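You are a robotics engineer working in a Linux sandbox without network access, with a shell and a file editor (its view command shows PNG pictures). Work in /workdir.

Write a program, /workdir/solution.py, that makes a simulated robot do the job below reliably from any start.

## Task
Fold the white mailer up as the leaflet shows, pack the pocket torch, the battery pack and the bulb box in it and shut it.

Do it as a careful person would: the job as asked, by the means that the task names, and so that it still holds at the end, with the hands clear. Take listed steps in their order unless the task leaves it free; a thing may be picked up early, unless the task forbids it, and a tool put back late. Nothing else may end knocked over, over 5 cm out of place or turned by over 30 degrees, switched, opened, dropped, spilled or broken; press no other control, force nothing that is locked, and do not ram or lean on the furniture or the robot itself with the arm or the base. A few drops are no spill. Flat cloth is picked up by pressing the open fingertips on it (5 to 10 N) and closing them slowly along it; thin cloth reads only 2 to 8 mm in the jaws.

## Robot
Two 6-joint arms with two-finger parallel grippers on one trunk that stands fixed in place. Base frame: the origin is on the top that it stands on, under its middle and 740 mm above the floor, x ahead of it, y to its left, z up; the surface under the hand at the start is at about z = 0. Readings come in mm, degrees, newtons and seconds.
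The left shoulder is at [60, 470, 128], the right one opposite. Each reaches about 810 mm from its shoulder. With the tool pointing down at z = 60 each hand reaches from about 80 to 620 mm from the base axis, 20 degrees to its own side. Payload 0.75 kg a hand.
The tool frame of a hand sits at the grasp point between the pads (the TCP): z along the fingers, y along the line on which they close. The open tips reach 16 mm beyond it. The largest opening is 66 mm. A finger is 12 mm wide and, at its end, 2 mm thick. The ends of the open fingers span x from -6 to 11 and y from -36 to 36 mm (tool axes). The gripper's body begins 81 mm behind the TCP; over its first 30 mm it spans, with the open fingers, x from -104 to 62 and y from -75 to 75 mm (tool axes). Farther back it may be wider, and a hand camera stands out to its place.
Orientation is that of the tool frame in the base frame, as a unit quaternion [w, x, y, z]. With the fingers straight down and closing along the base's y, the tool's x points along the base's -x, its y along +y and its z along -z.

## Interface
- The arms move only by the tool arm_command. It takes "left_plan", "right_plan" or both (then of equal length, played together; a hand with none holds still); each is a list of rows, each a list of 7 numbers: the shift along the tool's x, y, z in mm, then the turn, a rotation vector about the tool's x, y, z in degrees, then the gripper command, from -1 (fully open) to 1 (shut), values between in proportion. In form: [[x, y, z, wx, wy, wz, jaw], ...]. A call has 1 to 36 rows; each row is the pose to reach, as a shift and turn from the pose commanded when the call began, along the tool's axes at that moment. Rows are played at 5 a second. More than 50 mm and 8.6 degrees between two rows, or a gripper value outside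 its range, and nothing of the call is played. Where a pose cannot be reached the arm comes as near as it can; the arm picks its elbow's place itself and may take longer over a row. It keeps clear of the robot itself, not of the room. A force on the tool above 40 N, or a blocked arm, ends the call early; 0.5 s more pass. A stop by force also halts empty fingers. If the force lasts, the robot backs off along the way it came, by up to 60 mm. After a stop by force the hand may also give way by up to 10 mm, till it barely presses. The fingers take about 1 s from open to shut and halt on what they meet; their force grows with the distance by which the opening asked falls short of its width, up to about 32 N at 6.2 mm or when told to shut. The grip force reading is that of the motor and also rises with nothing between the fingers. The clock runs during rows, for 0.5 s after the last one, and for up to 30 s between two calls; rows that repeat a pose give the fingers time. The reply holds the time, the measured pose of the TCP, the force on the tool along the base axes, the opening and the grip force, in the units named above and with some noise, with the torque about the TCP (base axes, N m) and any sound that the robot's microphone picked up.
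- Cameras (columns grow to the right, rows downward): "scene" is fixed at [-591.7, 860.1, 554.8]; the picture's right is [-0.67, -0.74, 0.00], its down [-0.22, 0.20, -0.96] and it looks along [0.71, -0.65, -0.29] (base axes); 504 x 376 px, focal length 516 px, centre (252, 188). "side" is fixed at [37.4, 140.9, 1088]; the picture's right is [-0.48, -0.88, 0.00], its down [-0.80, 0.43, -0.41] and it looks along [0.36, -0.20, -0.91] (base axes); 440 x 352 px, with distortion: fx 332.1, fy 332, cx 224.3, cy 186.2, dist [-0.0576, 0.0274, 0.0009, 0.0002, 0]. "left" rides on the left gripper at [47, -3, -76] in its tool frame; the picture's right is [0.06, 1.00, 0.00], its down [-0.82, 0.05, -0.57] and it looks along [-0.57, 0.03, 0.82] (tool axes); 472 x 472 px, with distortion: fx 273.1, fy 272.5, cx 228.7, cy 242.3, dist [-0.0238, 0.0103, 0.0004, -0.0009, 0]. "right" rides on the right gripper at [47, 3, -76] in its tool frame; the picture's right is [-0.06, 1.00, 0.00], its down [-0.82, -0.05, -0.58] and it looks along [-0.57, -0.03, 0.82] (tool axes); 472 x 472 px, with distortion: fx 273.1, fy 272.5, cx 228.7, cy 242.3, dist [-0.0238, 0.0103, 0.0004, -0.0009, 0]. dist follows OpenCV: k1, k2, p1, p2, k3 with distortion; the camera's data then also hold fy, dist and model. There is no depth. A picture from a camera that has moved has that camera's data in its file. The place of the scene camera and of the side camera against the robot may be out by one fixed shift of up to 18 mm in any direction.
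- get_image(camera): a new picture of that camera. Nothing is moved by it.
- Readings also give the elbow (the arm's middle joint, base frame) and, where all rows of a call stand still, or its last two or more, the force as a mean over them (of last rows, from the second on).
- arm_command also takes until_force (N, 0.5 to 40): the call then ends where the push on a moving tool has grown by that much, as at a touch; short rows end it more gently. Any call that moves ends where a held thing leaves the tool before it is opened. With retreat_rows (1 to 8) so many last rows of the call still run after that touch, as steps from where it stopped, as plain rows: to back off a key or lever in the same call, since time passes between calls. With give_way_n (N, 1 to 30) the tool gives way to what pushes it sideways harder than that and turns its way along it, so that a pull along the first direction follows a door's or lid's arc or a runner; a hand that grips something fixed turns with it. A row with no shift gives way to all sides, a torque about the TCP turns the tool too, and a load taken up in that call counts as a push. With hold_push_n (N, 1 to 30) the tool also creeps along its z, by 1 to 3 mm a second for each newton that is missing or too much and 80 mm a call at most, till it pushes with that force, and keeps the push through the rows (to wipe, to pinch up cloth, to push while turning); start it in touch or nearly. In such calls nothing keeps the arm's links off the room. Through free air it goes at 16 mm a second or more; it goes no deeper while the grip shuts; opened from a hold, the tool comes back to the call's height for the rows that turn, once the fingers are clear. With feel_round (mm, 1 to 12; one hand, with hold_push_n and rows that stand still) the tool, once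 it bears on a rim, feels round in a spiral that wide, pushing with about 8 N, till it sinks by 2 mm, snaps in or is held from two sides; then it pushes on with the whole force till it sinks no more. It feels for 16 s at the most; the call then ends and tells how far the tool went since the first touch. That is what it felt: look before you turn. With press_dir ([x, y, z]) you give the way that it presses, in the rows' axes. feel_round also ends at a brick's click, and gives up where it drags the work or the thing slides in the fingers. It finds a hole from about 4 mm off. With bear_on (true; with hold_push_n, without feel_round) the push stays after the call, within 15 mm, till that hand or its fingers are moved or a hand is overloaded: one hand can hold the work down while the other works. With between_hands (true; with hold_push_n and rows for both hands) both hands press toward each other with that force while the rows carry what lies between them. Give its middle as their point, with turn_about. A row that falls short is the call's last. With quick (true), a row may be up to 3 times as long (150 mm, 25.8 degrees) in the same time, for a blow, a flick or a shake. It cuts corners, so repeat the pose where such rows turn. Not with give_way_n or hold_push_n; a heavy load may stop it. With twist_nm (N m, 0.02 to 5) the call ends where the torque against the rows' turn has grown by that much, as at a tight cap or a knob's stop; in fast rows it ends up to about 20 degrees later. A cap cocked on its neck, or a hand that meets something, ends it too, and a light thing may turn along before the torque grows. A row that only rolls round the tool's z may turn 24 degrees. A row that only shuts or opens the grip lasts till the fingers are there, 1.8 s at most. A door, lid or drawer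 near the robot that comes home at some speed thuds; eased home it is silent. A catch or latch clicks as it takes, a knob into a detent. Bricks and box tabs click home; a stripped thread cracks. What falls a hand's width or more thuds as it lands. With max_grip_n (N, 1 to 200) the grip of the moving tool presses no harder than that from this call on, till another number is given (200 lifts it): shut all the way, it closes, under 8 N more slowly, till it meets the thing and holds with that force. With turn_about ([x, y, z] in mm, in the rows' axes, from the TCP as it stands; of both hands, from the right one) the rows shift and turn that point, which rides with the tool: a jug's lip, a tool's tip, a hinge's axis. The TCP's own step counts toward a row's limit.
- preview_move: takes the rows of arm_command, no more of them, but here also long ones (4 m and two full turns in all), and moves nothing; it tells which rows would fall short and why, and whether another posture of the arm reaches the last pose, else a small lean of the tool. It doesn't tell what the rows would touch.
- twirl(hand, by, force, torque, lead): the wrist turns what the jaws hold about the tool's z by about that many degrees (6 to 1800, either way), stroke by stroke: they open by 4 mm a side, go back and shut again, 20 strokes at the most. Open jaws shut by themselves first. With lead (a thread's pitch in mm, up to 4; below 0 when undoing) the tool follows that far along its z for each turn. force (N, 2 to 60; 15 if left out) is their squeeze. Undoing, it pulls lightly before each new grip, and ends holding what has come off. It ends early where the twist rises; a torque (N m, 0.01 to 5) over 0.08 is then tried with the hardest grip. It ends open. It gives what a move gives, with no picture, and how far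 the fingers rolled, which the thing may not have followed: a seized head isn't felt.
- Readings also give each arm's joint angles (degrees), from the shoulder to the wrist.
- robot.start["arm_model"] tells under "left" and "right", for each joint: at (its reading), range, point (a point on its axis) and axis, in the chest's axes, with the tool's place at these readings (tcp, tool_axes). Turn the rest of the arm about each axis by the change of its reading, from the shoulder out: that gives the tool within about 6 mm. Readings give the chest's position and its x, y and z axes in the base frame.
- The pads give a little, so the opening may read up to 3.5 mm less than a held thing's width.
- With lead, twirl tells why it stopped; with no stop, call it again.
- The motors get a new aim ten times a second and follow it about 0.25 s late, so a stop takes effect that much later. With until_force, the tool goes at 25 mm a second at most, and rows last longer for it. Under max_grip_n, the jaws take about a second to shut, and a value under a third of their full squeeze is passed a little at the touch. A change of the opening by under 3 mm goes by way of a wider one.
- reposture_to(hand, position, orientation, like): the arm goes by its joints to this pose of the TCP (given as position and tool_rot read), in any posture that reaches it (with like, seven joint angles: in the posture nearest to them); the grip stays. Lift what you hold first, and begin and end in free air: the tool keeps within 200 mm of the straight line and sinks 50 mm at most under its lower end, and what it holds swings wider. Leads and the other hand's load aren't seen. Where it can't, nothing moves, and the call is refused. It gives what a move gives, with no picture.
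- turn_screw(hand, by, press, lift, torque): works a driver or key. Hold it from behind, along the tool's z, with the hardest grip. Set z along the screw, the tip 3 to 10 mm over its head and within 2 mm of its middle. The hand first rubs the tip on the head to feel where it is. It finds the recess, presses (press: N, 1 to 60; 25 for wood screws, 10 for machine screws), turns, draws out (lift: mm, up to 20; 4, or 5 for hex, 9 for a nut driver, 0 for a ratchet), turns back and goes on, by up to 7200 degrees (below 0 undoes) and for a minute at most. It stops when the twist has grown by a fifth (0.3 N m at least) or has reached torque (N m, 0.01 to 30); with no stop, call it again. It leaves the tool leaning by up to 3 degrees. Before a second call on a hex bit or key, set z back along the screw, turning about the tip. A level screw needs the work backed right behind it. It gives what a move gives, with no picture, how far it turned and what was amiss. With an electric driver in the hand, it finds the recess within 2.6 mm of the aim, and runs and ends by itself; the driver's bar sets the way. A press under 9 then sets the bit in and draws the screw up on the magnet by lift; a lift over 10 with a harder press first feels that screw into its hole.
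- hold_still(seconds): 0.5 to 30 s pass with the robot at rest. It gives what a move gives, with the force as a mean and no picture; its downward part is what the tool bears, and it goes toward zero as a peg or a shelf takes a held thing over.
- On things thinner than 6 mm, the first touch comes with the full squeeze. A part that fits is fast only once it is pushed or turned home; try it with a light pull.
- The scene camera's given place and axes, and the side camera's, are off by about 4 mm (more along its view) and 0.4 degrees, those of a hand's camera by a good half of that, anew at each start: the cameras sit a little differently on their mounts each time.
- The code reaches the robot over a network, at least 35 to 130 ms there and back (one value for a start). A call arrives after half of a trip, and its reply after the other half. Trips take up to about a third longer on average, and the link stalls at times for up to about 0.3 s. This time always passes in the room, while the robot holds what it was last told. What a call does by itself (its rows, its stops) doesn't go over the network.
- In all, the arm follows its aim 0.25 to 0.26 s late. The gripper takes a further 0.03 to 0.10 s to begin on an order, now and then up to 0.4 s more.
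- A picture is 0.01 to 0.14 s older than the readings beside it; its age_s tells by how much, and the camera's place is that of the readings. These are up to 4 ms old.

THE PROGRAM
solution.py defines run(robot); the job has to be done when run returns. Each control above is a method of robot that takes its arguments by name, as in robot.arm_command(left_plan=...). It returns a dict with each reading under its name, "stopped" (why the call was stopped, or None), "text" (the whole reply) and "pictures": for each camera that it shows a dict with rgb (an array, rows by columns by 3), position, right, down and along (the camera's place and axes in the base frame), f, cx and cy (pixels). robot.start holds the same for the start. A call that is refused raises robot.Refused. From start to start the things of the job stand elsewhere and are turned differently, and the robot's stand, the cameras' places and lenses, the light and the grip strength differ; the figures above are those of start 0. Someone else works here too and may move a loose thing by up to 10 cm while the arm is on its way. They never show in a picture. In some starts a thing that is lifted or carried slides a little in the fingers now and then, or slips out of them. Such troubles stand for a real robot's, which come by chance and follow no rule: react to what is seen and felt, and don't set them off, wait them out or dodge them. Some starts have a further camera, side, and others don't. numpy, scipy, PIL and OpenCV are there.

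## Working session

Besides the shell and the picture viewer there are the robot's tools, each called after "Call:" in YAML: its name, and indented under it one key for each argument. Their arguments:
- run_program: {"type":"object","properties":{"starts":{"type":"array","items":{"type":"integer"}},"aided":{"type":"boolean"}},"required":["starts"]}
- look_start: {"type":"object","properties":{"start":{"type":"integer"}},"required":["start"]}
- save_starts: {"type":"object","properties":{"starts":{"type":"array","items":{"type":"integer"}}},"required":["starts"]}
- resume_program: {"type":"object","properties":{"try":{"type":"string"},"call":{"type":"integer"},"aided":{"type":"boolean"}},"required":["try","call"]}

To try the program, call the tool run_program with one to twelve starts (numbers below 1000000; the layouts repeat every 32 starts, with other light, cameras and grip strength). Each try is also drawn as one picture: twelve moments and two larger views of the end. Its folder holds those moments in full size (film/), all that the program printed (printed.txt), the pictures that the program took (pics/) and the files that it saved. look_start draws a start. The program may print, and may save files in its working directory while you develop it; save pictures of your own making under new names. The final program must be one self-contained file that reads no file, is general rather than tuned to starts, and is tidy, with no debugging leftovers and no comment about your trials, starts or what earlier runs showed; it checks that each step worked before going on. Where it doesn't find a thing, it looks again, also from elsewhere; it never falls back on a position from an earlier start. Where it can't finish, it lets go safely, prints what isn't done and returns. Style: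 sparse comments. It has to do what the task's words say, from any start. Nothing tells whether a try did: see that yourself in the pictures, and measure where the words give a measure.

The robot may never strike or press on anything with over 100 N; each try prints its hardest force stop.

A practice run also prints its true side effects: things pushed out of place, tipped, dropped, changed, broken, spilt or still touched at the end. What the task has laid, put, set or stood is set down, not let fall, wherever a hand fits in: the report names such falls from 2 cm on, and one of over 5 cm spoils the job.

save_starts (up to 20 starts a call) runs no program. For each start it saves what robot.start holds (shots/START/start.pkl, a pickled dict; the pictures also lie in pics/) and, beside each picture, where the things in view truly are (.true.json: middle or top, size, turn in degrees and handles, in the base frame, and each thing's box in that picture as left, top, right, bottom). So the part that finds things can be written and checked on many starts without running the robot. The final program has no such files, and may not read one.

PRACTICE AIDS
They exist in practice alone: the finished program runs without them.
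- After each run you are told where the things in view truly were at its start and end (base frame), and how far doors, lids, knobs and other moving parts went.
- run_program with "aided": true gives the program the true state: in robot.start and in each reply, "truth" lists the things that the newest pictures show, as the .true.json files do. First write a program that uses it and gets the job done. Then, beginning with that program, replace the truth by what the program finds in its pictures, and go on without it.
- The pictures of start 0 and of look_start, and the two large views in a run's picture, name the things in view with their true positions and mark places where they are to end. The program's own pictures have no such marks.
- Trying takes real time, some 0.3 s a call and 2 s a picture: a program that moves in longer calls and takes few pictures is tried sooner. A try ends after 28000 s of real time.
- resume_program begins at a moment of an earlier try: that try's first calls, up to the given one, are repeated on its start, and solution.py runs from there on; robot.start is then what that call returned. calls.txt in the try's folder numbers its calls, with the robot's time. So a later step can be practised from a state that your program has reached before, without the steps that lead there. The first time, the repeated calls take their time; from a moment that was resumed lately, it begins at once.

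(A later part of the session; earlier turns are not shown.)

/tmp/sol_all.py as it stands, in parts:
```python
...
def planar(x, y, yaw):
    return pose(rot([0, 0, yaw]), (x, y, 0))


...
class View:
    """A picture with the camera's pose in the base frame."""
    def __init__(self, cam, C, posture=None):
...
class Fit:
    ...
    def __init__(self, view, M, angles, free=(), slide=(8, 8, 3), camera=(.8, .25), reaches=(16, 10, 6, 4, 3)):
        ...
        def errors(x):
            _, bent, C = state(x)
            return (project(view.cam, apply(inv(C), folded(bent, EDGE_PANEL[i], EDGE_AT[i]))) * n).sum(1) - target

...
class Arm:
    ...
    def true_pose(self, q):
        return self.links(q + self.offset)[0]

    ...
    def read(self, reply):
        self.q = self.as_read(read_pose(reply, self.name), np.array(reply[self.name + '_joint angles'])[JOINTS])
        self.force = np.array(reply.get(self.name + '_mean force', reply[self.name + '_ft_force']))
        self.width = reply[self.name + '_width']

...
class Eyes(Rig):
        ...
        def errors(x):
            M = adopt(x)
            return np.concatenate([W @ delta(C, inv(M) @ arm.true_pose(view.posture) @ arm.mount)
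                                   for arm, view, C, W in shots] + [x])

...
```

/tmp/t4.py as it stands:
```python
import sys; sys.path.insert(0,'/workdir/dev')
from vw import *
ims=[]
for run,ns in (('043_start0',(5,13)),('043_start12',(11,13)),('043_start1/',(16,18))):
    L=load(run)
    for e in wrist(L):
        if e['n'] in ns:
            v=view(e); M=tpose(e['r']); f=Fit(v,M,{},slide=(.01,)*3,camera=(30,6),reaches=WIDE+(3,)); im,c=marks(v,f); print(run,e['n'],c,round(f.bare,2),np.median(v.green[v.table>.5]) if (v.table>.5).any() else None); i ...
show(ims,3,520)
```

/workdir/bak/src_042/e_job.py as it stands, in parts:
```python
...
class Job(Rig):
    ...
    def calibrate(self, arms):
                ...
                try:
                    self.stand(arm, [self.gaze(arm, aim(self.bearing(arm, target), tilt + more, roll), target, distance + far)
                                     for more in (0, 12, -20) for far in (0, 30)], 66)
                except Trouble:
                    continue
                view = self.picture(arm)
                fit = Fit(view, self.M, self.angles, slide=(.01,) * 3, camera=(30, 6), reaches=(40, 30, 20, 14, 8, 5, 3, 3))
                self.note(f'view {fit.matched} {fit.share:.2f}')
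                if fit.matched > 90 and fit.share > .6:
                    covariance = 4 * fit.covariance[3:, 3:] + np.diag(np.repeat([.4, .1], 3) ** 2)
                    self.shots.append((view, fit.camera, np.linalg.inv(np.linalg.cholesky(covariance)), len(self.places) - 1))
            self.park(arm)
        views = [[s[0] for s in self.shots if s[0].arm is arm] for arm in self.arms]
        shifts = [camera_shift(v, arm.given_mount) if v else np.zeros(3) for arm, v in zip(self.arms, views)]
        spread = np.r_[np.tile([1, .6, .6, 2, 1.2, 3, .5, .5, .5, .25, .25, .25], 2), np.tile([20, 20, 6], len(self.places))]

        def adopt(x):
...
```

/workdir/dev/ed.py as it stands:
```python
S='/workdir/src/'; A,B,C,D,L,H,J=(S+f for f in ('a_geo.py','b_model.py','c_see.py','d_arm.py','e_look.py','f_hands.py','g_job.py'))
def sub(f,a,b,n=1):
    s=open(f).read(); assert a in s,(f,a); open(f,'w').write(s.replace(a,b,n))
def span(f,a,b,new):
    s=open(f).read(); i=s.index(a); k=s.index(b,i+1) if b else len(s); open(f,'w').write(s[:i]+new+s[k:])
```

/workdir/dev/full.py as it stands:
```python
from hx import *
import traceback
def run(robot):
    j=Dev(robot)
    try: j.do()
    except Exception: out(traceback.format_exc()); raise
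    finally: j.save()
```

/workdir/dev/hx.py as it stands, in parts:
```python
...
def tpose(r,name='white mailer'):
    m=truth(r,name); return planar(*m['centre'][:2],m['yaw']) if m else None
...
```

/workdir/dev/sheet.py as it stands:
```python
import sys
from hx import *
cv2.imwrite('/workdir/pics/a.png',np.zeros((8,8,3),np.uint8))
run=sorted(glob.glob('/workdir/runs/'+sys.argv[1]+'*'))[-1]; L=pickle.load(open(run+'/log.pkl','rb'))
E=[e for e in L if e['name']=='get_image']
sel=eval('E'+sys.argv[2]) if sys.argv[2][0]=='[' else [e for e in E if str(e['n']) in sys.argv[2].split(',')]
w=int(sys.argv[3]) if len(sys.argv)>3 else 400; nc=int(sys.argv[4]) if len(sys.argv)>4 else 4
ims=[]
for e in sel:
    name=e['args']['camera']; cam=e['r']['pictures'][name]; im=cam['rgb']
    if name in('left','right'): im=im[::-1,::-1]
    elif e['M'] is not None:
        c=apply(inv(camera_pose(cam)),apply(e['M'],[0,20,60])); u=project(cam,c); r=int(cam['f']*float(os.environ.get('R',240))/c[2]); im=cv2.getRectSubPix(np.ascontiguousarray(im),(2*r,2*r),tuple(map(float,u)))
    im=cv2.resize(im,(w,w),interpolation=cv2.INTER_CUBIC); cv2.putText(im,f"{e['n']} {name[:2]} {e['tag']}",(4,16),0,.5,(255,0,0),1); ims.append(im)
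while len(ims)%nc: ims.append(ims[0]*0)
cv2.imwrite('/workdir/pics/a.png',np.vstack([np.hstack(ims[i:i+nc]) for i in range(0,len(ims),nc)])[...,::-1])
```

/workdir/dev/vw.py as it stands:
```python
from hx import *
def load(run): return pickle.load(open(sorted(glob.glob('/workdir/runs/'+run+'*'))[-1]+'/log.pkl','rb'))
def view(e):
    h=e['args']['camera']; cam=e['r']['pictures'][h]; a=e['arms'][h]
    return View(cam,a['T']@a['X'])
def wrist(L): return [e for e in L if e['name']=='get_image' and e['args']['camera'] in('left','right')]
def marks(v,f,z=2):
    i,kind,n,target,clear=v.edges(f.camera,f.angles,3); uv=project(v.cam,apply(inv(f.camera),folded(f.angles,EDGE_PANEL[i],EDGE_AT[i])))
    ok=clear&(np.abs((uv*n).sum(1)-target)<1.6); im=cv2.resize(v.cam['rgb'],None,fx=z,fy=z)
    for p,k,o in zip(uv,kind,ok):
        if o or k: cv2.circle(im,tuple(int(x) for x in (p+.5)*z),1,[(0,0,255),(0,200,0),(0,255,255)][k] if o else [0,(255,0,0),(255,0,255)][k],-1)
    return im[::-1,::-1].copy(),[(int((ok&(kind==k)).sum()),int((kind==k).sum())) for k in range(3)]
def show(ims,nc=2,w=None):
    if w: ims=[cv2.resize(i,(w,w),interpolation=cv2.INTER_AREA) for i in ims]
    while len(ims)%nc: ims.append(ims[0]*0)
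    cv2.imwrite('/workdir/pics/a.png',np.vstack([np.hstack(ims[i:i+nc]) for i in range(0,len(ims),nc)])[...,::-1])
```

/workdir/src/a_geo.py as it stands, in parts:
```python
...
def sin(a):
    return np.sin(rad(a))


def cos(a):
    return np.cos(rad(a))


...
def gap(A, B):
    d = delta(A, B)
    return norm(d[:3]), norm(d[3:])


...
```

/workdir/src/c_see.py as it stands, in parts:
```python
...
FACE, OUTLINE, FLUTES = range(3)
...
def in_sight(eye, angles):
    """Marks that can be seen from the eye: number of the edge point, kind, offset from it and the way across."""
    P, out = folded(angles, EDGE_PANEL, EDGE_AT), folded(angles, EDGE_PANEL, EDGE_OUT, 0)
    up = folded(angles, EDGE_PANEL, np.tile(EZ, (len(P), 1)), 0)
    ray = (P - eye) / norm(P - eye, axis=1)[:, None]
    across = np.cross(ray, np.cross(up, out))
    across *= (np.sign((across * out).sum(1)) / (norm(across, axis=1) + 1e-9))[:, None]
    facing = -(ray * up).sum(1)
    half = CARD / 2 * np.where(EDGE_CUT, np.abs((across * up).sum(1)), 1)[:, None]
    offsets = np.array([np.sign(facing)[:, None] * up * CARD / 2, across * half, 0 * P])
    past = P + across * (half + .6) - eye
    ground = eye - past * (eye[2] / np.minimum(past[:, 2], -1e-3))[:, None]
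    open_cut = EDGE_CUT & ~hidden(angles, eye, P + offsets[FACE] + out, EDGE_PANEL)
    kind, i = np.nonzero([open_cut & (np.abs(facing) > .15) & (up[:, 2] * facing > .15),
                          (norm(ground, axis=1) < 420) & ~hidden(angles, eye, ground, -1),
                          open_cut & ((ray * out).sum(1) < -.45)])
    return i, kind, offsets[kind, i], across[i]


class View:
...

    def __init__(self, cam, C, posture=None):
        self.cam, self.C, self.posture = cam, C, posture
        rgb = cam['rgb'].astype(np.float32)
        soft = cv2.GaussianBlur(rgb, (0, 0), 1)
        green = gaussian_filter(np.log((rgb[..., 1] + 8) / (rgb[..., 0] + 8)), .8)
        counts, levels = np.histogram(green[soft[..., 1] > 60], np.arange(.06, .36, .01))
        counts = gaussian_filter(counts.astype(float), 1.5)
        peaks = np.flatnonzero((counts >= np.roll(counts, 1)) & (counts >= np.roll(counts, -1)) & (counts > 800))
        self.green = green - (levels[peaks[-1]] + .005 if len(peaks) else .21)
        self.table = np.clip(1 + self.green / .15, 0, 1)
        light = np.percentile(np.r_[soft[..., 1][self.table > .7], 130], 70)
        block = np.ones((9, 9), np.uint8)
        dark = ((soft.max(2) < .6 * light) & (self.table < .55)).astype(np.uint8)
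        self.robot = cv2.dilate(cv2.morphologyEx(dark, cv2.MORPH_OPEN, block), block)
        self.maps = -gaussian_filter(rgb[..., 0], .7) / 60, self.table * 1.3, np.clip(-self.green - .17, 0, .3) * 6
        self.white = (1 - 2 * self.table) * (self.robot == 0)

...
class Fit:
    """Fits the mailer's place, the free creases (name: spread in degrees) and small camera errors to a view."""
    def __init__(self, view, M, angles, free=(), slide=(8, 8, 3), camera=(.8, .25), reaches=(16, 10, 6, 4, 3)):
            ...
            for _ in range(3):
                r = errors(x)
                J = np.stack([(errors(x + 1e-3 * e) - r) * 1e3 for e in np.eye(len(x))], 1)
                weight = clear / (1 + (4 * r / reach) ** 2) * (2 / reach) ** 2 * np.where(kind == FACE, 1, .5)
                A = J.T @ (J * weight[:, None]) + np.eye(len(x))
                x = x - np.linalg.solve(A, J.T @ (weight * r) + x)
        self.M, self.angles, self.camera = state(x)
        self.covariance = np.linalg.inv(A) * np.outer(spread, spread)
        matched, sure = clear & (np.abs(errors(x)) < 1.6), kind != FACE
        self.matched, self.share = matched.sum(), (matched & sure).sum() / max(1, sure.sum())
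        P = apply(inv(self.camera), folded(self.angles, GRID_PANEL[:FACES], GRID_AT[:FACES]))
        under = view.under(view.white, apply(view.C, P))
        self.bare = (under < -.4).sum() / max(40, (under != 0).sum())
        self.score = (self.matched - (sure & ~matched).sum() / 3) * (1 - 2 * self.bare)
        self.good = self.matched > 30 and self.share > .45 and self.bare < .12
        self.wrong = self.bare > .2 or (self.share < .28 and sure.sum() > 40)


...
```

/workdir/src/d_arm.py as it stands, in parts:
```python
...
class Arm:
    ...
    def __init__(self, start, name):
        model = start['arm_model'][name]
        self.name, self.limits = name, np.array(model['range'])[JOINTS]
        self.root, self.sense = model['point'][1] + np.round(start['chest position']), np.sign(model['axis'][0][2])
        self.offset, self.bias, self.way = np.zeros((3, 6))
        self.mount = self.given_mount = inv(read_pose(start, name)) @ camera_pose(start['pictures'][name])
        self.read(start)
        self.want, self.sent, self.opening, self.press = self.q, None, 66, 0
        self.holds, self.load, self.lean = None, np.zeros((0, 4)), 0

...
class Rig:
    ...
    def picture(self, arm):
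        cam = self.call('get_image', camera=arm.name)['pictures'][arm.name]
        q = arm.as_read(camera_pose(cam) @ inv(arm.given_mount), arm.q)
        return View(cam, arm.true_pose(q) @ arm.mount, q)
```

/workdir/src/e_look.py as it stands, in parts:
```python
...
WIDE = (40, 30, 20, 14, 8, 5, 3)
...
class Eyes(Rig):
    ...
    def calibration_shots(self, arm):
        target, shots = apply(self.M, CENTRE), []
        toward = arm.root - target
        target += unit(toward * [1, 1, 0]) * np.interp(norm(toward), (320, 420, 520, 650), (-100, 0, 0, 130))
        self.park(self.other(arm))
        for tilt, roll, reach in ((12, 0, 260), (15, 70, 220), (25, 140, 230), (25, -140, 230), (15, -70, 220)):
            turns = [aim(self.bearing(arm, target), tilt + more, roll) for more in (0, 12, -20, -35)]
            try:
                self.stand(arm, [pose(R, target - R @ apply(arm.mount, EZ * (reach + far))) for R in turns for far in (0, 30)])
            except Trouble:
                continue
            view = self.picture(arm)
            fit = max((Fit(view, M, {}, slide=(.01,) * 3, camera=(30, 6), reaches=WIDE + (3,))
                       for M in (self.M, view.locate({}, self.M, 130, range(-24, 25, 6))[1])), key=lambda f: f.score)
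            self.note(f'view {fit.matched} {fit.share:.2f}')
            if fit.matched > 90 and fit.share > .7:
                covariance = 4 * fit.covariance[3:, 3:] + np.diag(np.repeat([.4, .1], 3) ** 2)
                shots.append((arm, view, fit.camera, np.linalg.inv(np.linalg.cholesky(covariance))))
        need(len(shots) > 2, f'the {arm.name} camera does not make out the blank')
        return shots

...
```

View /workdir/pics/a.png

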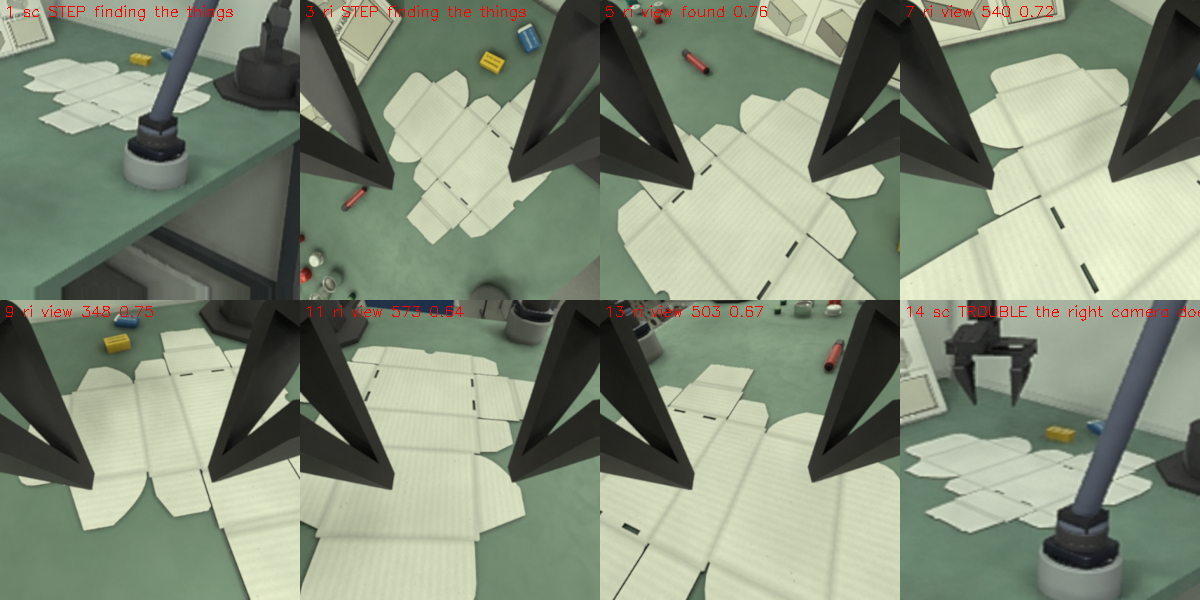

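```bash
cd /workdir; sed -i "s#sorted(glob.glob('/workdir/runs/'+run+'\*'))\[-1\]#sorted(glob.glob('/workdir/runs/'+run+'*'))[0]#" dev/vw.py; sed -i "s#sys.argv\[1\]+'\*'))\[-1\]#sys.argv[1]+'*'))[0]#" dev/sheet.py; sed -i "s#043_start1/#043_start1#" /tmp/t4.py; cat >> /tmp/t4.py <<'E'
for run in ('043_start0','043_start1','043_start12'):
  for e in wrist(load(run))[:11]:
    rgb=e['r']['pictures'][e['args']['camera']]['rgb'].astype(np.float32); soft=cv2.GaussianBlur(rgb,(0,0),1)
    green = gaussian_filter(np.log((rgb[..., 1] + 8) / (rgb[..., 0] + 8)), .8)
    counts, levels = np.histogram(green[soft[..., 1] > 60], np.arange(-.06, .36, .01)); counts = gaussian_filter(counts.astype(float), 1.5)
    pk=np.flatnonzero((counts >= np.roll(counts, 1)) & (counts >= np.roll(counts, -1))&(counts>200)); print(run,e['n'],[(round(float(levels[p]),2),int(counts[p])) for p in pk])
E
python3 /tmp/t4.py
```

```text
043_start0 5 [(333, 333), (207, 287), (0, 0)] 0.0 0.0031971433758736234
043_start0 13 [(252, 253), (133, 218), (0, 35)] 0.0 -0.0004355394840240001
043_start12 11 [(287, 415), (0, 372), (0, 68)] 0.0 0.016658169627189745
043_start12 13 [(288, 288), (164, 243), (0, 41)] 0.0 -0.003995654582977237
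043_start1 16 [(412, 419), (270, 370), (0, 56)] 0.0 0.0021200323104859087
043_start1 18 [(347, 350), (213, 272), (0, 103)] 0.0 -0.0034970593452452736
043_start0 3 [(0.02, 15184), (0.18, 21740)]
043_start0 5 [(0.03, 24967), (0.18, 13916)]
043_start0 7 [(0.03, 31344), (0.19, 9394)]
043_start0 9 [(0.03, 22321), (0.19, 16755)]
043_start0 11 [(0.03, 26706), (0.17, 12143)]
043_start0 13 [(0.03, 31540), (0.16, 9869)]
043_start0 22 [(0.03, 15015), (0.18, 21653)]
043_start0 24 [(0.03, 25001), (0.18, 13901)]
043_start0 26 [(0.03, 31265), (0.19, 9429)]
043_start0 28 [(0.03, 22189), (0.19, 16724)]
043_start0 30 [(0.03, 26757), (0.17, 12142)]
043_start1 3 [(0.07, 16527), (0.23, 21769)]
043_start1 5 [(0.07, 27003), (0.23, 12374)]
043_start1 7 [(0.07, 32267), (0.23, 7806)]
043_start1 9 [(0.07, 24968), (0.23, 12925)]
043_start1 11 [(0.07, 25774), (0.22, 11977)]
043_start1 13 [(0.07, 30790), (0.21, 8265)]
043_start1 16 [(0.08, 12607), (0.23, 23248)]
043_start1 18 [(0.08, 14077), (0.24, 18518)]
043_start1 20 [(0.08, 22138), (0.22, 13569)]
043_start1 22 [(0.08, 23356), (0.23, 14621)]
043_start1 24 [(0.07, 19828), (0.23, 17044)]
043_start12 3 [(0.03, 17558), (0.19, 18237)]
043_start12 5 [(0.03, 22423), (0.19, 16058)]
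043_start12 7 [(0.04, 27824), (0.2, 11024)]
043_start12 9 [(0.04, 18540), (0.2, 12353)]
043_start12 11 [(0.04, 17914), (0.19, 14719), (0.31, 819)]
043_start12 13 [(0.03, 25788), (0.18, 10593)]
043_start12 21 [(0.03, 17381), (0.19, 18176)]
043_start12 23 [(0.03, 22516), (0.19, 16106)]
043_start12 25 [(0.03, 28083), (0.2, 10923)]
043_start12 27 [(0.04, 22085), (0.2, 12488)]
043_start12 29 [(0.03, 18194), (0.19, 14718), (0.31, 1365)]
```

View /workdir/pics/a.png

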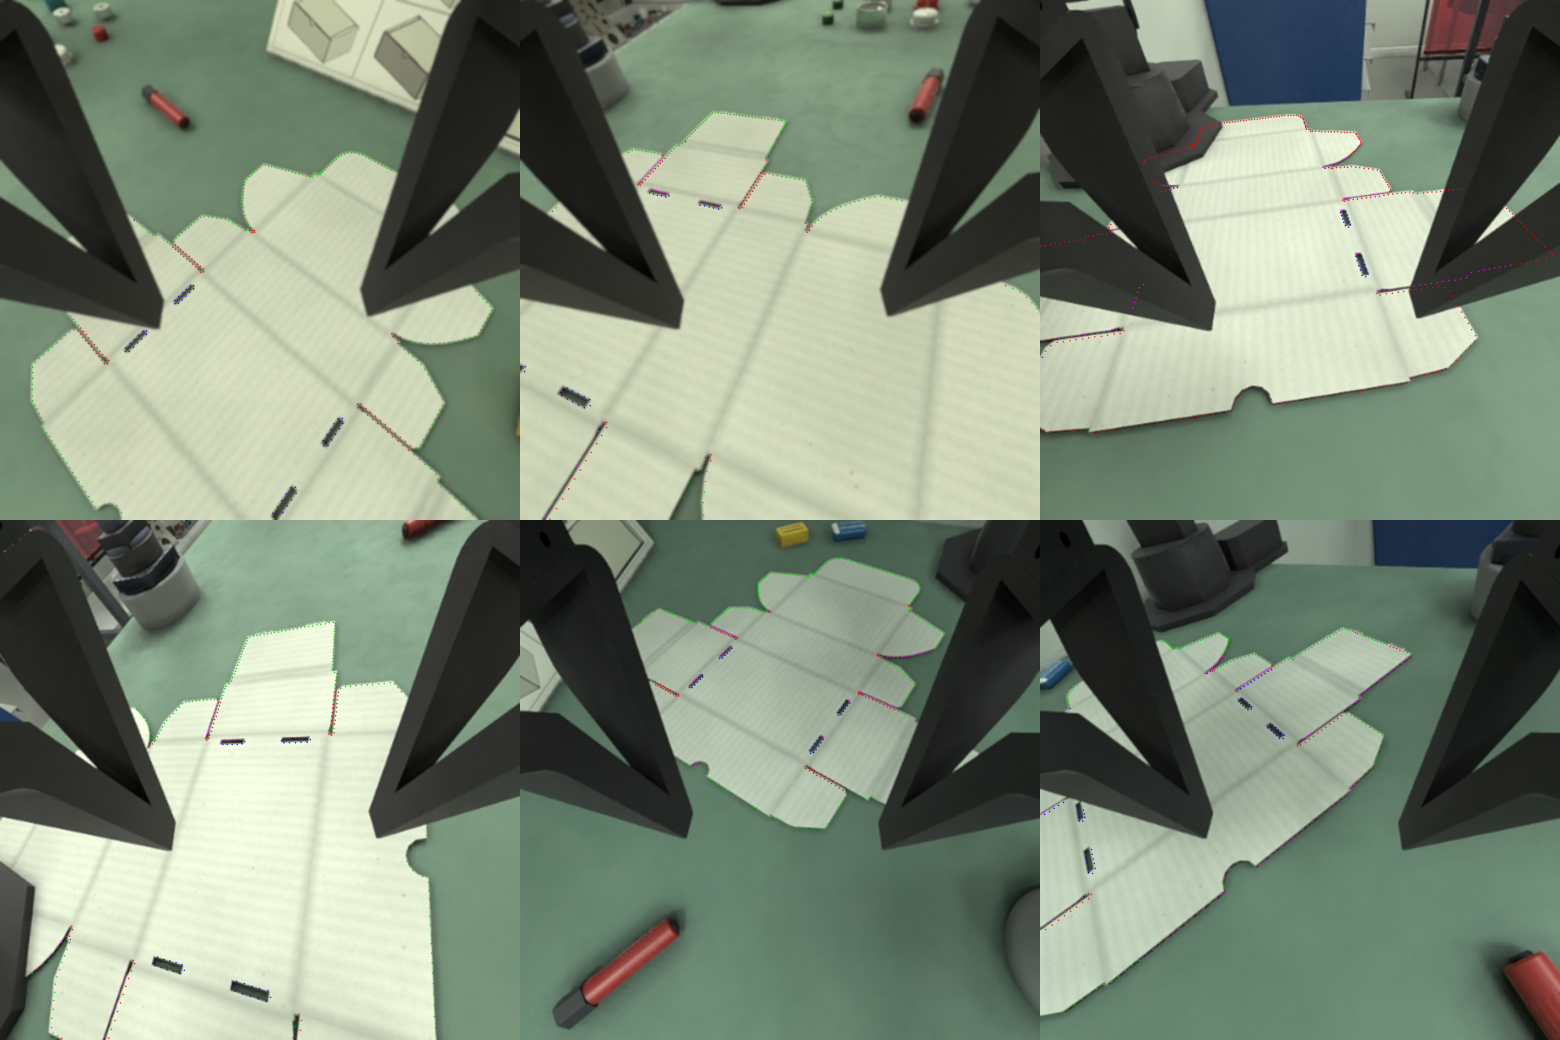

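```bash
cd /workdir; python3 - <<'E'
import sys; sys.path.insert(0,'dev')
from ed import *
sub(C,"past = P + across * (half + .6) - eye","past = P + across * (half + 2.6) - eye")
sub(C,"sure = clear & (np.abs(errors(x)) < 1.6), kind != FACE","sure = clear & (np.abs(errors(x)) < 1.6), kind == OUTLINE")
span(C,"    def __init__(self, cam, C, posture=None)","        self.table = ","""    def __init__(self, cam, C, posture=None, tints=(.06, .36)):
        self.cam, self.C, self.posture = cam, C, posture
        rgb = cam['rgb'].astype(np.float32)
        soft = cv2.GaussianBlur(rgb, (0, 0), 1)
        green = gaussian_filter(np.log((rgb[..., 1] + 8) / (rgb[..., 0] + 8)), .8)
        counts, levels = np.histogram(green[soft[..., 1] > np.maximum(60, soft[..., 2])], np.arange(*tints, .01))
        counts = gaussian_filter(counts.astype(float), 1.5)
        peaks = 1 + np.flatnonzero(counts[1:-1] > np.maximum(np.maximum(counts[2:], counts[:-2]), 1200))
        self.tint = levels[peaks[-1]] + .005 if len(peaks) else np.mean(tints)
        self.green = green - self.tint
""")
sub(D,"        self.read(start)\n","        self.tints = View(start['pictures'][name], np.eye(4)).tint + np.array([-.07, .07])\n        self.read(start)\n")
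sub(D,"arm.true_pose(q) @ arm.mount, q)","arm.true_pose(q) @ arm.mount, q, arm.tints)")
E
cat > /tmp/t5.py <<'E'
import sys; sys.path.insert(0,'/workdir/dev')
from vw import *
o=[]
for s in sorted(map(int,os.listdir('/workdir/shots'))):
    st=pickle.load(open(f'/workdir/shots/{s}/start.pkl','rb')); o.append([s]+[int(100*View(st['pictures'][h],np.eye(4)).tint) for h in('left','right','scene')])
print(o)
rng=np.random.default_rng(0); R=[]
for run in ('038','039','040','041','042','043_start0','043_start1','043_start12'):
    try: L=load(run)
    except Exception as e: print(run,e); continue
    for e in wrist(L)[:(11 if run.startswith('043') else 99)]:
        M=tpose(e['r'])
        if M is None or e['M'] is None: continue
        v=view(e); ang={**e['ang'],**e['ta']}; cal=run.startswith('043') or not e['arms'][e['args']['camera']]['off'].any()
        f=Fit(v,M,ang,slide=(.01,)*3,camera=(30,6),reaches=WIDE+(3,)) if cal else Fit(v,M,ang)
        a=rng.uniform(0,360); d=rng.uniform(30,100); g=Fit(v,M@planar(d*cos(a),d*sin(a),0),ang) if not cal else f
        R.append((cal,f.matched,f.share,f.bare,f.good,f.wrong,g.matched,g.share,g.bare,g.good,g.wrong,gap(g.M,M)[0]))
        if not f.good or (not cal and not g.wrong and gap(g.M,M)[0]>10): print(run,e['n'],e['tag'][:20],'true',f.matched,round(f.share,2),round(f.bare,2),'| off',round(gap(g.M,M)[0]),g.matched,round(g.share,2),round(g.bare,2))
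R=np.array(R,float); np.set_printoptions(precision=2); c=R[:,0]>0
print('cal',np.percentile(R[c][:,1:4],[0,10,50,90,100],axis=0).T); print('true',np.percentile(R[~c][:,1:4],[0,10,50,90,100],axis=0).T); w=~c&(R[:,-1]>10); print('off',np.percentile(R[w][:,6:9],[0,10,50,90,100],axis=0).T,len(R))
E
python3 /tmp/t5.py
```

```text
[[0, 20, 19, 21], [1, 23, 23, 23], [2, 17, 20, 21], [3, 18, 21, 20], [4, 24, 18, 19], [5, 24, 19, 22], [6, 21, 18, 20], [7, 22, 21, 18], [8, 25, 21, 23], [9, 17, 23, 22], [10, 21, 22, 23], [11, 21, 20, 23], [12, 21, 20, 22], [13, 17, 23, 21], [14, 23, 22, 23], [15, 17, 20, 20], [16, 15, 18, 19], [17, 28, 22, 20], [18, 22, 27, 20], [19, 20, 18, 19], [20, 11, 22, 21], [21, 21, 15, 23], [22, 22, 20, 21], [23, 26, 21, 12], [24, 20, 21, 20], [25, 19, 21, 22], [26, 22, 19, 24], [27, 24, 24, 23], [28, 22, 21, 20], [29, 19, 22, 18], [30, 24, 24, 25], [31, 24, 21, 25], [32, 21, 18, 22], [64, 20, 23, 25], [1001, 19, 21, 22], [2002, 24, 24, 25], [4242, 21, 22, 21], [31337, 21, 20, 21], [50003, 19, 18, 25], [123456, 17, 19, 21], [777777, 21, 21, 25], [999999, 22, 20, 20]]
038 297 prised 44.2 true 80 0.77 0.0 | off 64 3 0.0 0.0
039 411 work (15, -1) cost 3 true 122 0.85 0.0 | off 88 0 0.0 0.0
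039 421 work (0, -90, np.int true 31 0.15 0.01 | off 31 4 0.0 0.05
040 237 prised 62.3 true 73 0.69 0.0 | off 73 1 0.0 0.0
040 283 work -1 cost 28 true 67 0.76 0.0 | off 98 1 0.0 0.0
040 290 prised 60.9 true 74 0.77 0.0 | off 62 9 0.12 0.0
041 231 work 1 cost 27 true 67 0.77 0.0 | off 67 10 0.13 0.0
042 230 work 1 cost 27 true 68 0.77 0.0 | off 55 4 0.08 0.0
042 237 prised 62.5 true 73 0.71 0.0 | off 79 1 0.0 0.0
042 283 work -1 cost 28 true 66 0.76 0.0 | off 98 0 0.0 0.0
042 340 work (0, 90, np.int6 true 59 0.77 0.0 | off 87 0 0.0 0.15
042 449 shut done true 177 0.76 0.0 | off 33 93 0.45 0.17
cal [[321.   369.6  533.   752.8  785.  ]
 [  0.73   0.79   0.86   0.96   0.97]
 [  0.     0.     0.     0.     0.  ]]
true [[ 31.    61.2   99.   248.4  280.  ]
 [  0.15   0.6    0.75   0.86   0.96]
 [  0.     0.     0.     0.     0.02]]
off [[ 0.    0.    4.   26.   93.  ]
 [ 0.    0.    0.    0.17  0.45]
 [ 0.    0.    0.23  0.55  0.9 ]] 130
```

```bash
cd /workdir; python3 - <<'E'
import sys; sys.path.insert(0,'dev')
from ed import *
sub(C,"(self.share < .28 and sure.sum() > 40)","(self.share < .25 and sure.sum() > 15)")
sub(L,"fit.share > .7","fit.share > .6")
from vw import *
ims=[]
for s,h in ((20,'left'),(21,'right'),(23,'scene'),(16,'left'),(17,'left'),(18,'right')):
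    st=pickle.load(open(f'/workdir/shots/{s}/start.pkl','rb')); rgb=st['pictures'][h]['rgb'].astype(np.float32); soft=cv2.GaussianBlur(rgb,(0,0),1)
    green = gaussian_filter(np.log((rgb[..., 1] + 8) / (rgb[..., 0] + 8)), .8)
    counts, levels = np.histogram(green[soft[..., 1] > np.maximum(60, soft[..., 2])], np.arange(-.06, .36, .01)); counts = gaussian_filter(counts.astype(float), 1.5)
    pk=np.flatnonzero((counts >= np.roll(counts, 1)) & (counts >= np.roll(counts, -1))&(counts>200)); print(s,h,[(round(float(levels[p]),2),int(counts[p])) for p in pk])
    ims.append(st['pictures'][h]['rgb'])
show(ims,6,230)
E
```

```text
20 left [(-0.04, 10467), (0.11, 14582)]
21 right [(-0.01, 19744), (0.15, 14685)]
23 scene [(-0.04, 19745), (0.12, 9889)]
16 left [(-0.03, 9110), (0.15, 13340)]
17 left [(-0.02, 1396), (0.11, 10785), (0.28, 13756)]
18 right [(0.12, 16219), (0.27, 17260)]
```

View /workdir/pics/a.png

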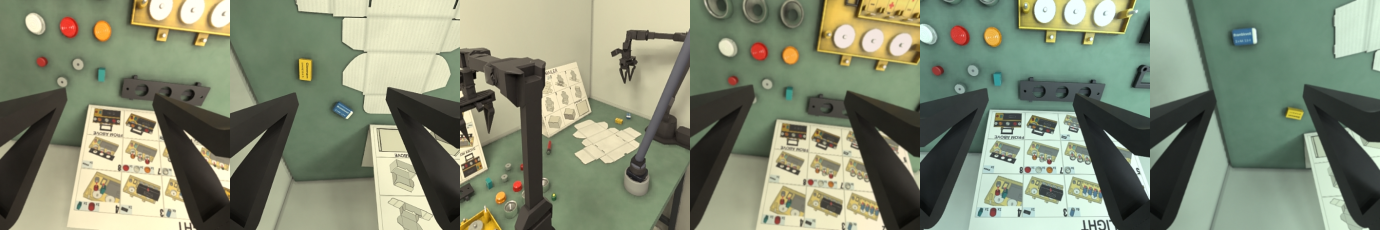

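```bash
cd /workdir; sed -i 's/tints=(.06, .36)/tints=(.03, .4)/' src/c_see.py; cat > dev/sh.sh <<'E'
#!/bin/bash
for r in /workdir/runs/$1*; do echo == $r; grep "${2:-.}" $r/dbg.txt | cut -c1-${W:-170}; done
E
chmod +x dev/sh.sh
```

```text
(no output)
```

Call:
run_program:
  starts: [0]
  aided: true

```text
start 0: the program ran to its end; ended at 146 s after 113 calls; force stops 0; side effects: none; picture: runs/044_start0/film.png
truly, at the start (base frame, mm): white mailer middle [230.0, -233.0, 2.0], turned -92.0 degrees; pocket torch middle [424.0, 51.0, 9.0], turned 81.0 degrees; white mailer inside top [234.0, -233.0, 3.0], turned -92.0 degrees; battery pack middle [329.0, -509.0, 8.0], turned -26.0 degrees; bulb box middle [358.0, -428.0, 8.0], turned 8.0 degrees; lens disc middle [408.0, 435.0, 9.0], turned -90.0 degrees; reflector cup middle [328.0, 435.0, 12.0], turned -90.0 degrees; driver block middle [503.0, 440.0, 13.0], turned -90.0 degrees; lens disc middle [408.0, 360.0, 9.0], turned -90.0 degrees; alloy thumb nut middle [483.0, 380.0, 9.0], turned 90.0 degrees; reflector cup middle [328.0, 360.0, 12.0], turned -90.0 degrees; lamp module middle [258.0, 435.0, 8.0], turned -90.0 degrees; lamp module middle [258.0, 360.0, 8.0], turned -90.0 degrees; lens disc middle [408.0, 285.0, 9.0], turned -90.0 degrees; alloy thumb nut middle [533.0, 335.0, 9.0], turned 90.0 degrees; reflector cup middle [328.0, 285.0, 12.0], turned -90.0 degrees
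truly, at the end (base frame, mm): white mailer middle [166.0, -117.0, 2.0], turned -63.0 degrees; pocket torch middle [490.0, 130.0, 9.0], turned 52.0 degrees; white mailer inside top [169.0, -115.0, 3.0], turned -63.0 degrees; battery pack middle [329.0, -509.0, 8.0], turned -26.0 degrees; bulb box middle [358.0, -428.0, 8.0], turned 8.0 degrees; white mailer right inner wall middle [253.0, -285.0, 2.0], turned to -0.1 degrees (shut 90.0, open 0.0); white mailer right wall top middle [237.0, -255.0, 2.0], turned to -0.1 degrees (shut 90.0, open 0.0); reflector cup middle [328.0, 360.0, 12.0], turned -90.0 degrees; reflector cup middle [328.0, 435.0, 12.0], turned -90.0 degrees; lens disc middle [408.0, 360.0, 9.0], turned -90.0 degrees; lens disc middle [408.0, 435.0, 9.0], turned -90.0 degrees; lamp module middle [258.0, 360.0, 8.0], turned -90.0 degrees; lamp module middle [258.0, 435.0, 8.0], turned -90.0 degrees; reflector cup middle [328.0, 285.0, 12.0], turned -90.0 degrees; white mailer right outer wall middle [221.0, -224.0, 2.0], turned to 0.1 degrees (shut 90.0, open 0.0); lens disc middle [408.0, 285.0, 9.0], turned -90.0 degrees
truly, parts that move: white mailer back wall turns from 90 (shut) to 0 (open) degrees: -0 at the start, -0 to -0 on the way, 0 at the end; white mailer right back ear turns from 90 (shut) to 0 (open) degrees: 0 at the start, 0 to 0.1 on the way, 0.1 at the end; white mailer right outer wall turns from 90 (shut) to 0 (open) degrees: -0 at the start, -0 to 0.1 on the way, 0.1 at the end; white mailer front wall turns from 90 (shut) to 0 (open) degrees: 0 at the start, 0 to 0.1 on the way, 0.1 at the end; white mailer lid turns from 90 (shut) to 0 (open) degrees: -0 at the start, -0 to -0 on the way, 0 at the end; white mailer left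 back ear turns from 90 (shut) to 0 (open) degrees: 0 at the start, 0 to 0.2 on the way, 0.2 at the end; white mailer right wall top turns from 90 (shut) to 0 (open) degrees: 0 at the start, -0.1 to 0 on the way, -0.1 at the end; white mailer left outer wall turns from 90 (shut) to 0 (open) degrees: -0 at the start, -0 to -0 on the way, 0 at the end
At laying the blank ready: the mailer is not made out
At the front wall: the mailer is not made out
At the front wall: the mailer is not made out
At the front wall: the mailer is not made out
At the front wall: the mailer is not made out
Not done: the front wall, the back wall, the left ears, the right ears, the right wall, the left wall, packing, the left wing, the tuck flap, the right wing, shutting
```

```bash
cd /workdir; dev/sh.sh 044
```

```text
== /workdir/runs/044_start0
  0 STEP finding the things: clock 0
  3 view found 0.75: M(-10,-21,3)
  5 view 539 0.75: M(-22,1,-2)
  7 view 346 0.81: M(-22,1,-2)
  9 view 563 0.90: M(-22,1,-2)
 11 view 492 0.93: M(-22,1,-2)
 13 view 385 0.90: M(-22,1,-2)
 16 view 654 0.79: M(-22,1,-2)
 18 view 582 0.80: M(-22,1,-2)
 20 view 613 0.78: M(-22,1,-2)
 22 view 496 0.81: M(-22,1,-2)
 24 view 550 0.94: M(-22,1,-2)
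 24 cal 21 10 [-2.  -0.7  0.5  6.2 -1.  -1.2] [-1.6 -0.3  0.3  2.7 -0.8 -0.2]: M(-2,-5,0)
 31 view leaflet [[615, -385], [615, -310], [615, -235], [615, -160], [615, -85], [615, -10]]: M(-2,-5,0)
 31 item pocket torch: (425,28) err(-23,-4,180)
 31 item battery pack: (331,-513) err(-4,3,1)
 31 item bulb box: (361,-433) err(2,-5,180)
 31 STEP laying the blank ready: M(-2,-5,0) r(165,107,299) e(0,1,2) F(-4,2,4) clock 41
 35 item pocket torch: (430,51) err(-1,6,0)
 39 item pocket torch: (429,50) err(0,5,0)
 44 gripped 16.0: M(-2,-5,0) l(-295,183,1) e(-1,1,-2) F(-2,-2,2)
 50 down 16.0: M(-2,-5,0) l(-377,247,10) e(-1,2,5) F(1,1,2) poc(-377,240,17,144,1) bat(269,106,8,66,0) bul(187,131,8,100,0)
 53 item pocket torch: (495,130) err(-3,4,0)
 57 look 640 0.81 0.00 : M(-2,-4,0)
 57 work 5 cost 1: M(-2,-4,0)
 59 look 220 0.91 0.00 : M(-1,-4,0)
 62 slid: M(-61,1,-63) r(5,50,4) e(5,-4,2) F(0,-8,10)
 66 look 55 0.09 0.14 : M(-61,1,-63)
 68 look 70 0.11 0.10 : M(-61,1,-63)
 70 look 71 0.09 0.06 : M(-61,1,-63)
 71 TROUBLE the mailer is not made out: M(-61,1,-63) r(55,13,307) e(-1,1,1) F(3,5,4)
 74 STEP laying the blank ready: M(-61,1,-63) r(54,12,306) e(-1,0,1) F(3,4,3) clock 101
 74 STEP the front wall: M(-61,1,-63) r(54,12,306) e(-1,0,1) F(3,4,3) clock 101
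 76 look 63 0.11 0.16 front~88: M(-61,1,-63)
 78 look 69 0.09 0.14 front~61: M(-61,1,-63)
 80 look 80 0.10 0.12 front~49: M(-61,1,-63)
 81 TROUBLE the mailer is not made out: M(-61,1,-63) r(79,34,301) e(1,-1,-2) F(-3,-6,-4)
 83 STEP the front wall: M(-61,1,-63) r(80,34,302) e(2,-1,-1) F(-2,-5,-4) clock 111
 85 look 62 0.11 0.14 front~3: M(-61,1,-63)
 87 look 71 0.09 0.14 front~61: M(-61,1,-63)
 89 look 79 0.10 0.12 front~5: M(-61,1,-63)
 90 TROUBLE the mailer is not made out: M(-61,1,-63) r(78,34,301) e(0,0,-2) F(-4,-5,-5)
 92 STEP the front wall: M(-61,1,-63) r(78,34,301) e(0,0,-1) F(-3,-5,-4) clock 122
 94 look 61 0.11 0.17 front~62: M(-61,1,-63)
 96 look 66 0.08 0.13 front~61: M(-61,1,-63)
 98 look 79 0.10 0.12 front~50: M(-61,1,-63)
 99 TROUBLE the mailer is not made out: M(-61,1,-63) r(79,34,301) e(1,-1,-2) F(-3,-7,-6)
101 STEP the front wall: M(-61,1,-63) r(79,34,302) e(1,0,-1) F(-3,-5,-5) clock 132
103 look 64 0.11 0.17 front~61: M(-61,1,-63)
105 look 67 0.08 0.13 front~62: M(-61,1,-63)
107 look 81 0.10 0.12 front~50: M(-61,1,-63)
108 TROUBLE the mailer is not made out: M(-61,1,-63) r(78,34,301) e(1,0,-2) F(-4,-6,-6)
```

```bash
cd /workdir; grep -n "def slide" -A52 bak/src_042/e_job.py | cut -d- -f2- | cut -c1-170; ls runs | tail -3; git -C /workdir status 2>/dev/null | head -1
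```

```text
374:    def slide(self, goal, spots):
        """Slides the mailer to the goal with a fingertip of each named arm on its spot."""
        hub = np.mean([[*spot, 0] for spot in spots.values()], 0)
        A, B = self.M @ pose(None, hub), goal @ pose(None, hub)
        n = int(max(*np.divide(gap(A, B), (10, 3)))) + 2
        tracks, starts, around = {}, {}, self.card()
        for arm, spot in spots.items():
            points = [apply(blend(A, B, t), ([*spot, CARD] - hub) * [1 + .02 * t, 1 + .02 * t, 1]) for t in np.linspace(0, 1, n)]
            options = [[tool(aim(self.bearing(arm, p) + turn, tilt, roll), p + EZ * sin(tilt) * (5 if roll % 180 == 0 else 2))
                        for p in points] for turn, tilt, roll in itertools.product((0, 40, -40), (0, 20, 35), (0, 90, -90))]
            before, arm.opening = arm.opening, 0
            try:
                k, path = self.choose(arm, [[raised(o[0], 25), *o[::4], o[-1]] for o in options], around, 'roots', 25)
            finally:
                arm.opening = before
            tracks[arm], starts[arm] = options[k], path[0]
            around = np.concatenate([around] + [arm.spheres(q) for q in path])
        for arm in spots:
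            self.go(arm, starts[arm], 0)
            self.settle(arm)
        self.follow({arm: [raised(t[0], z) for z in (15, 6, -1)] for arm, t in tracks.items()})
        self.bear(8, *spots)
        self.follow({arm: [raised(T, -1) for T in t + t[-1:]] for arm, t in tracks.items()})
        for arm in spots:
            arm.press = 0
        self.M = goal
        self.note('slid')
        self.follow({arm: [raised(t[-1], z) for z in (3, 12, 30)] for arm, t in tracks.items()})

    def turn(self, goal):
        """Slides the mailer to the goal with both hands, on the flat spots that they reach best."""
        flat = [(x, y) for x, y in ((0, 245), (0, 165), (0, -85), (185, 0), (-185, 0), (120, 0), (-120, 0), (108, -80), (-108, -80), (0, 0))
                if y < 50 or not self.angles.get('back')]

        def effort(pair):
            return sum(norm(apply(M, [*spot, 0]) - arm.root) ** 3 for M in (self.M, goal) for arm, spot in zip(self.arms, pair))

        for pair in sorted((p for p in itertools.permutations(flat, 2) if norm(np.subtract(*p)) > 200), key=effort)[:10]:
            try:
                self.note(f'work {pair}')
                return self.slide(goal, dict(zip(self.arms, pair)))
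            except Trouble:
                continue
        raise Trouble('the hands cannot turn the mailer')

    def view(self, arm, panels=(), target=(0, 10, 25), distance=260):
        """Takes the hand to where its camera sees most of the mailer and of the named panels."""
        weight = 1 + 5 * np.isin(EDGE_PANEL, [list(PANELS).index(name) for name in panels])
        poses, seen = [], []
        for turn, tilt in itertools.product(range(-90, 91, 30), (12, 27, 42)):
            point = apply(self.M, target)
            C = pose(aim(self.bearing(arm, point) + turn, tilt), point) @ pose(None, -EZ * distance)
            poses += [C @ pose(rot(EZ * spin)) @ inv(arm.mount) for spin in range(0, 360, 45)]
043_start1
043_start12
044_start0
```

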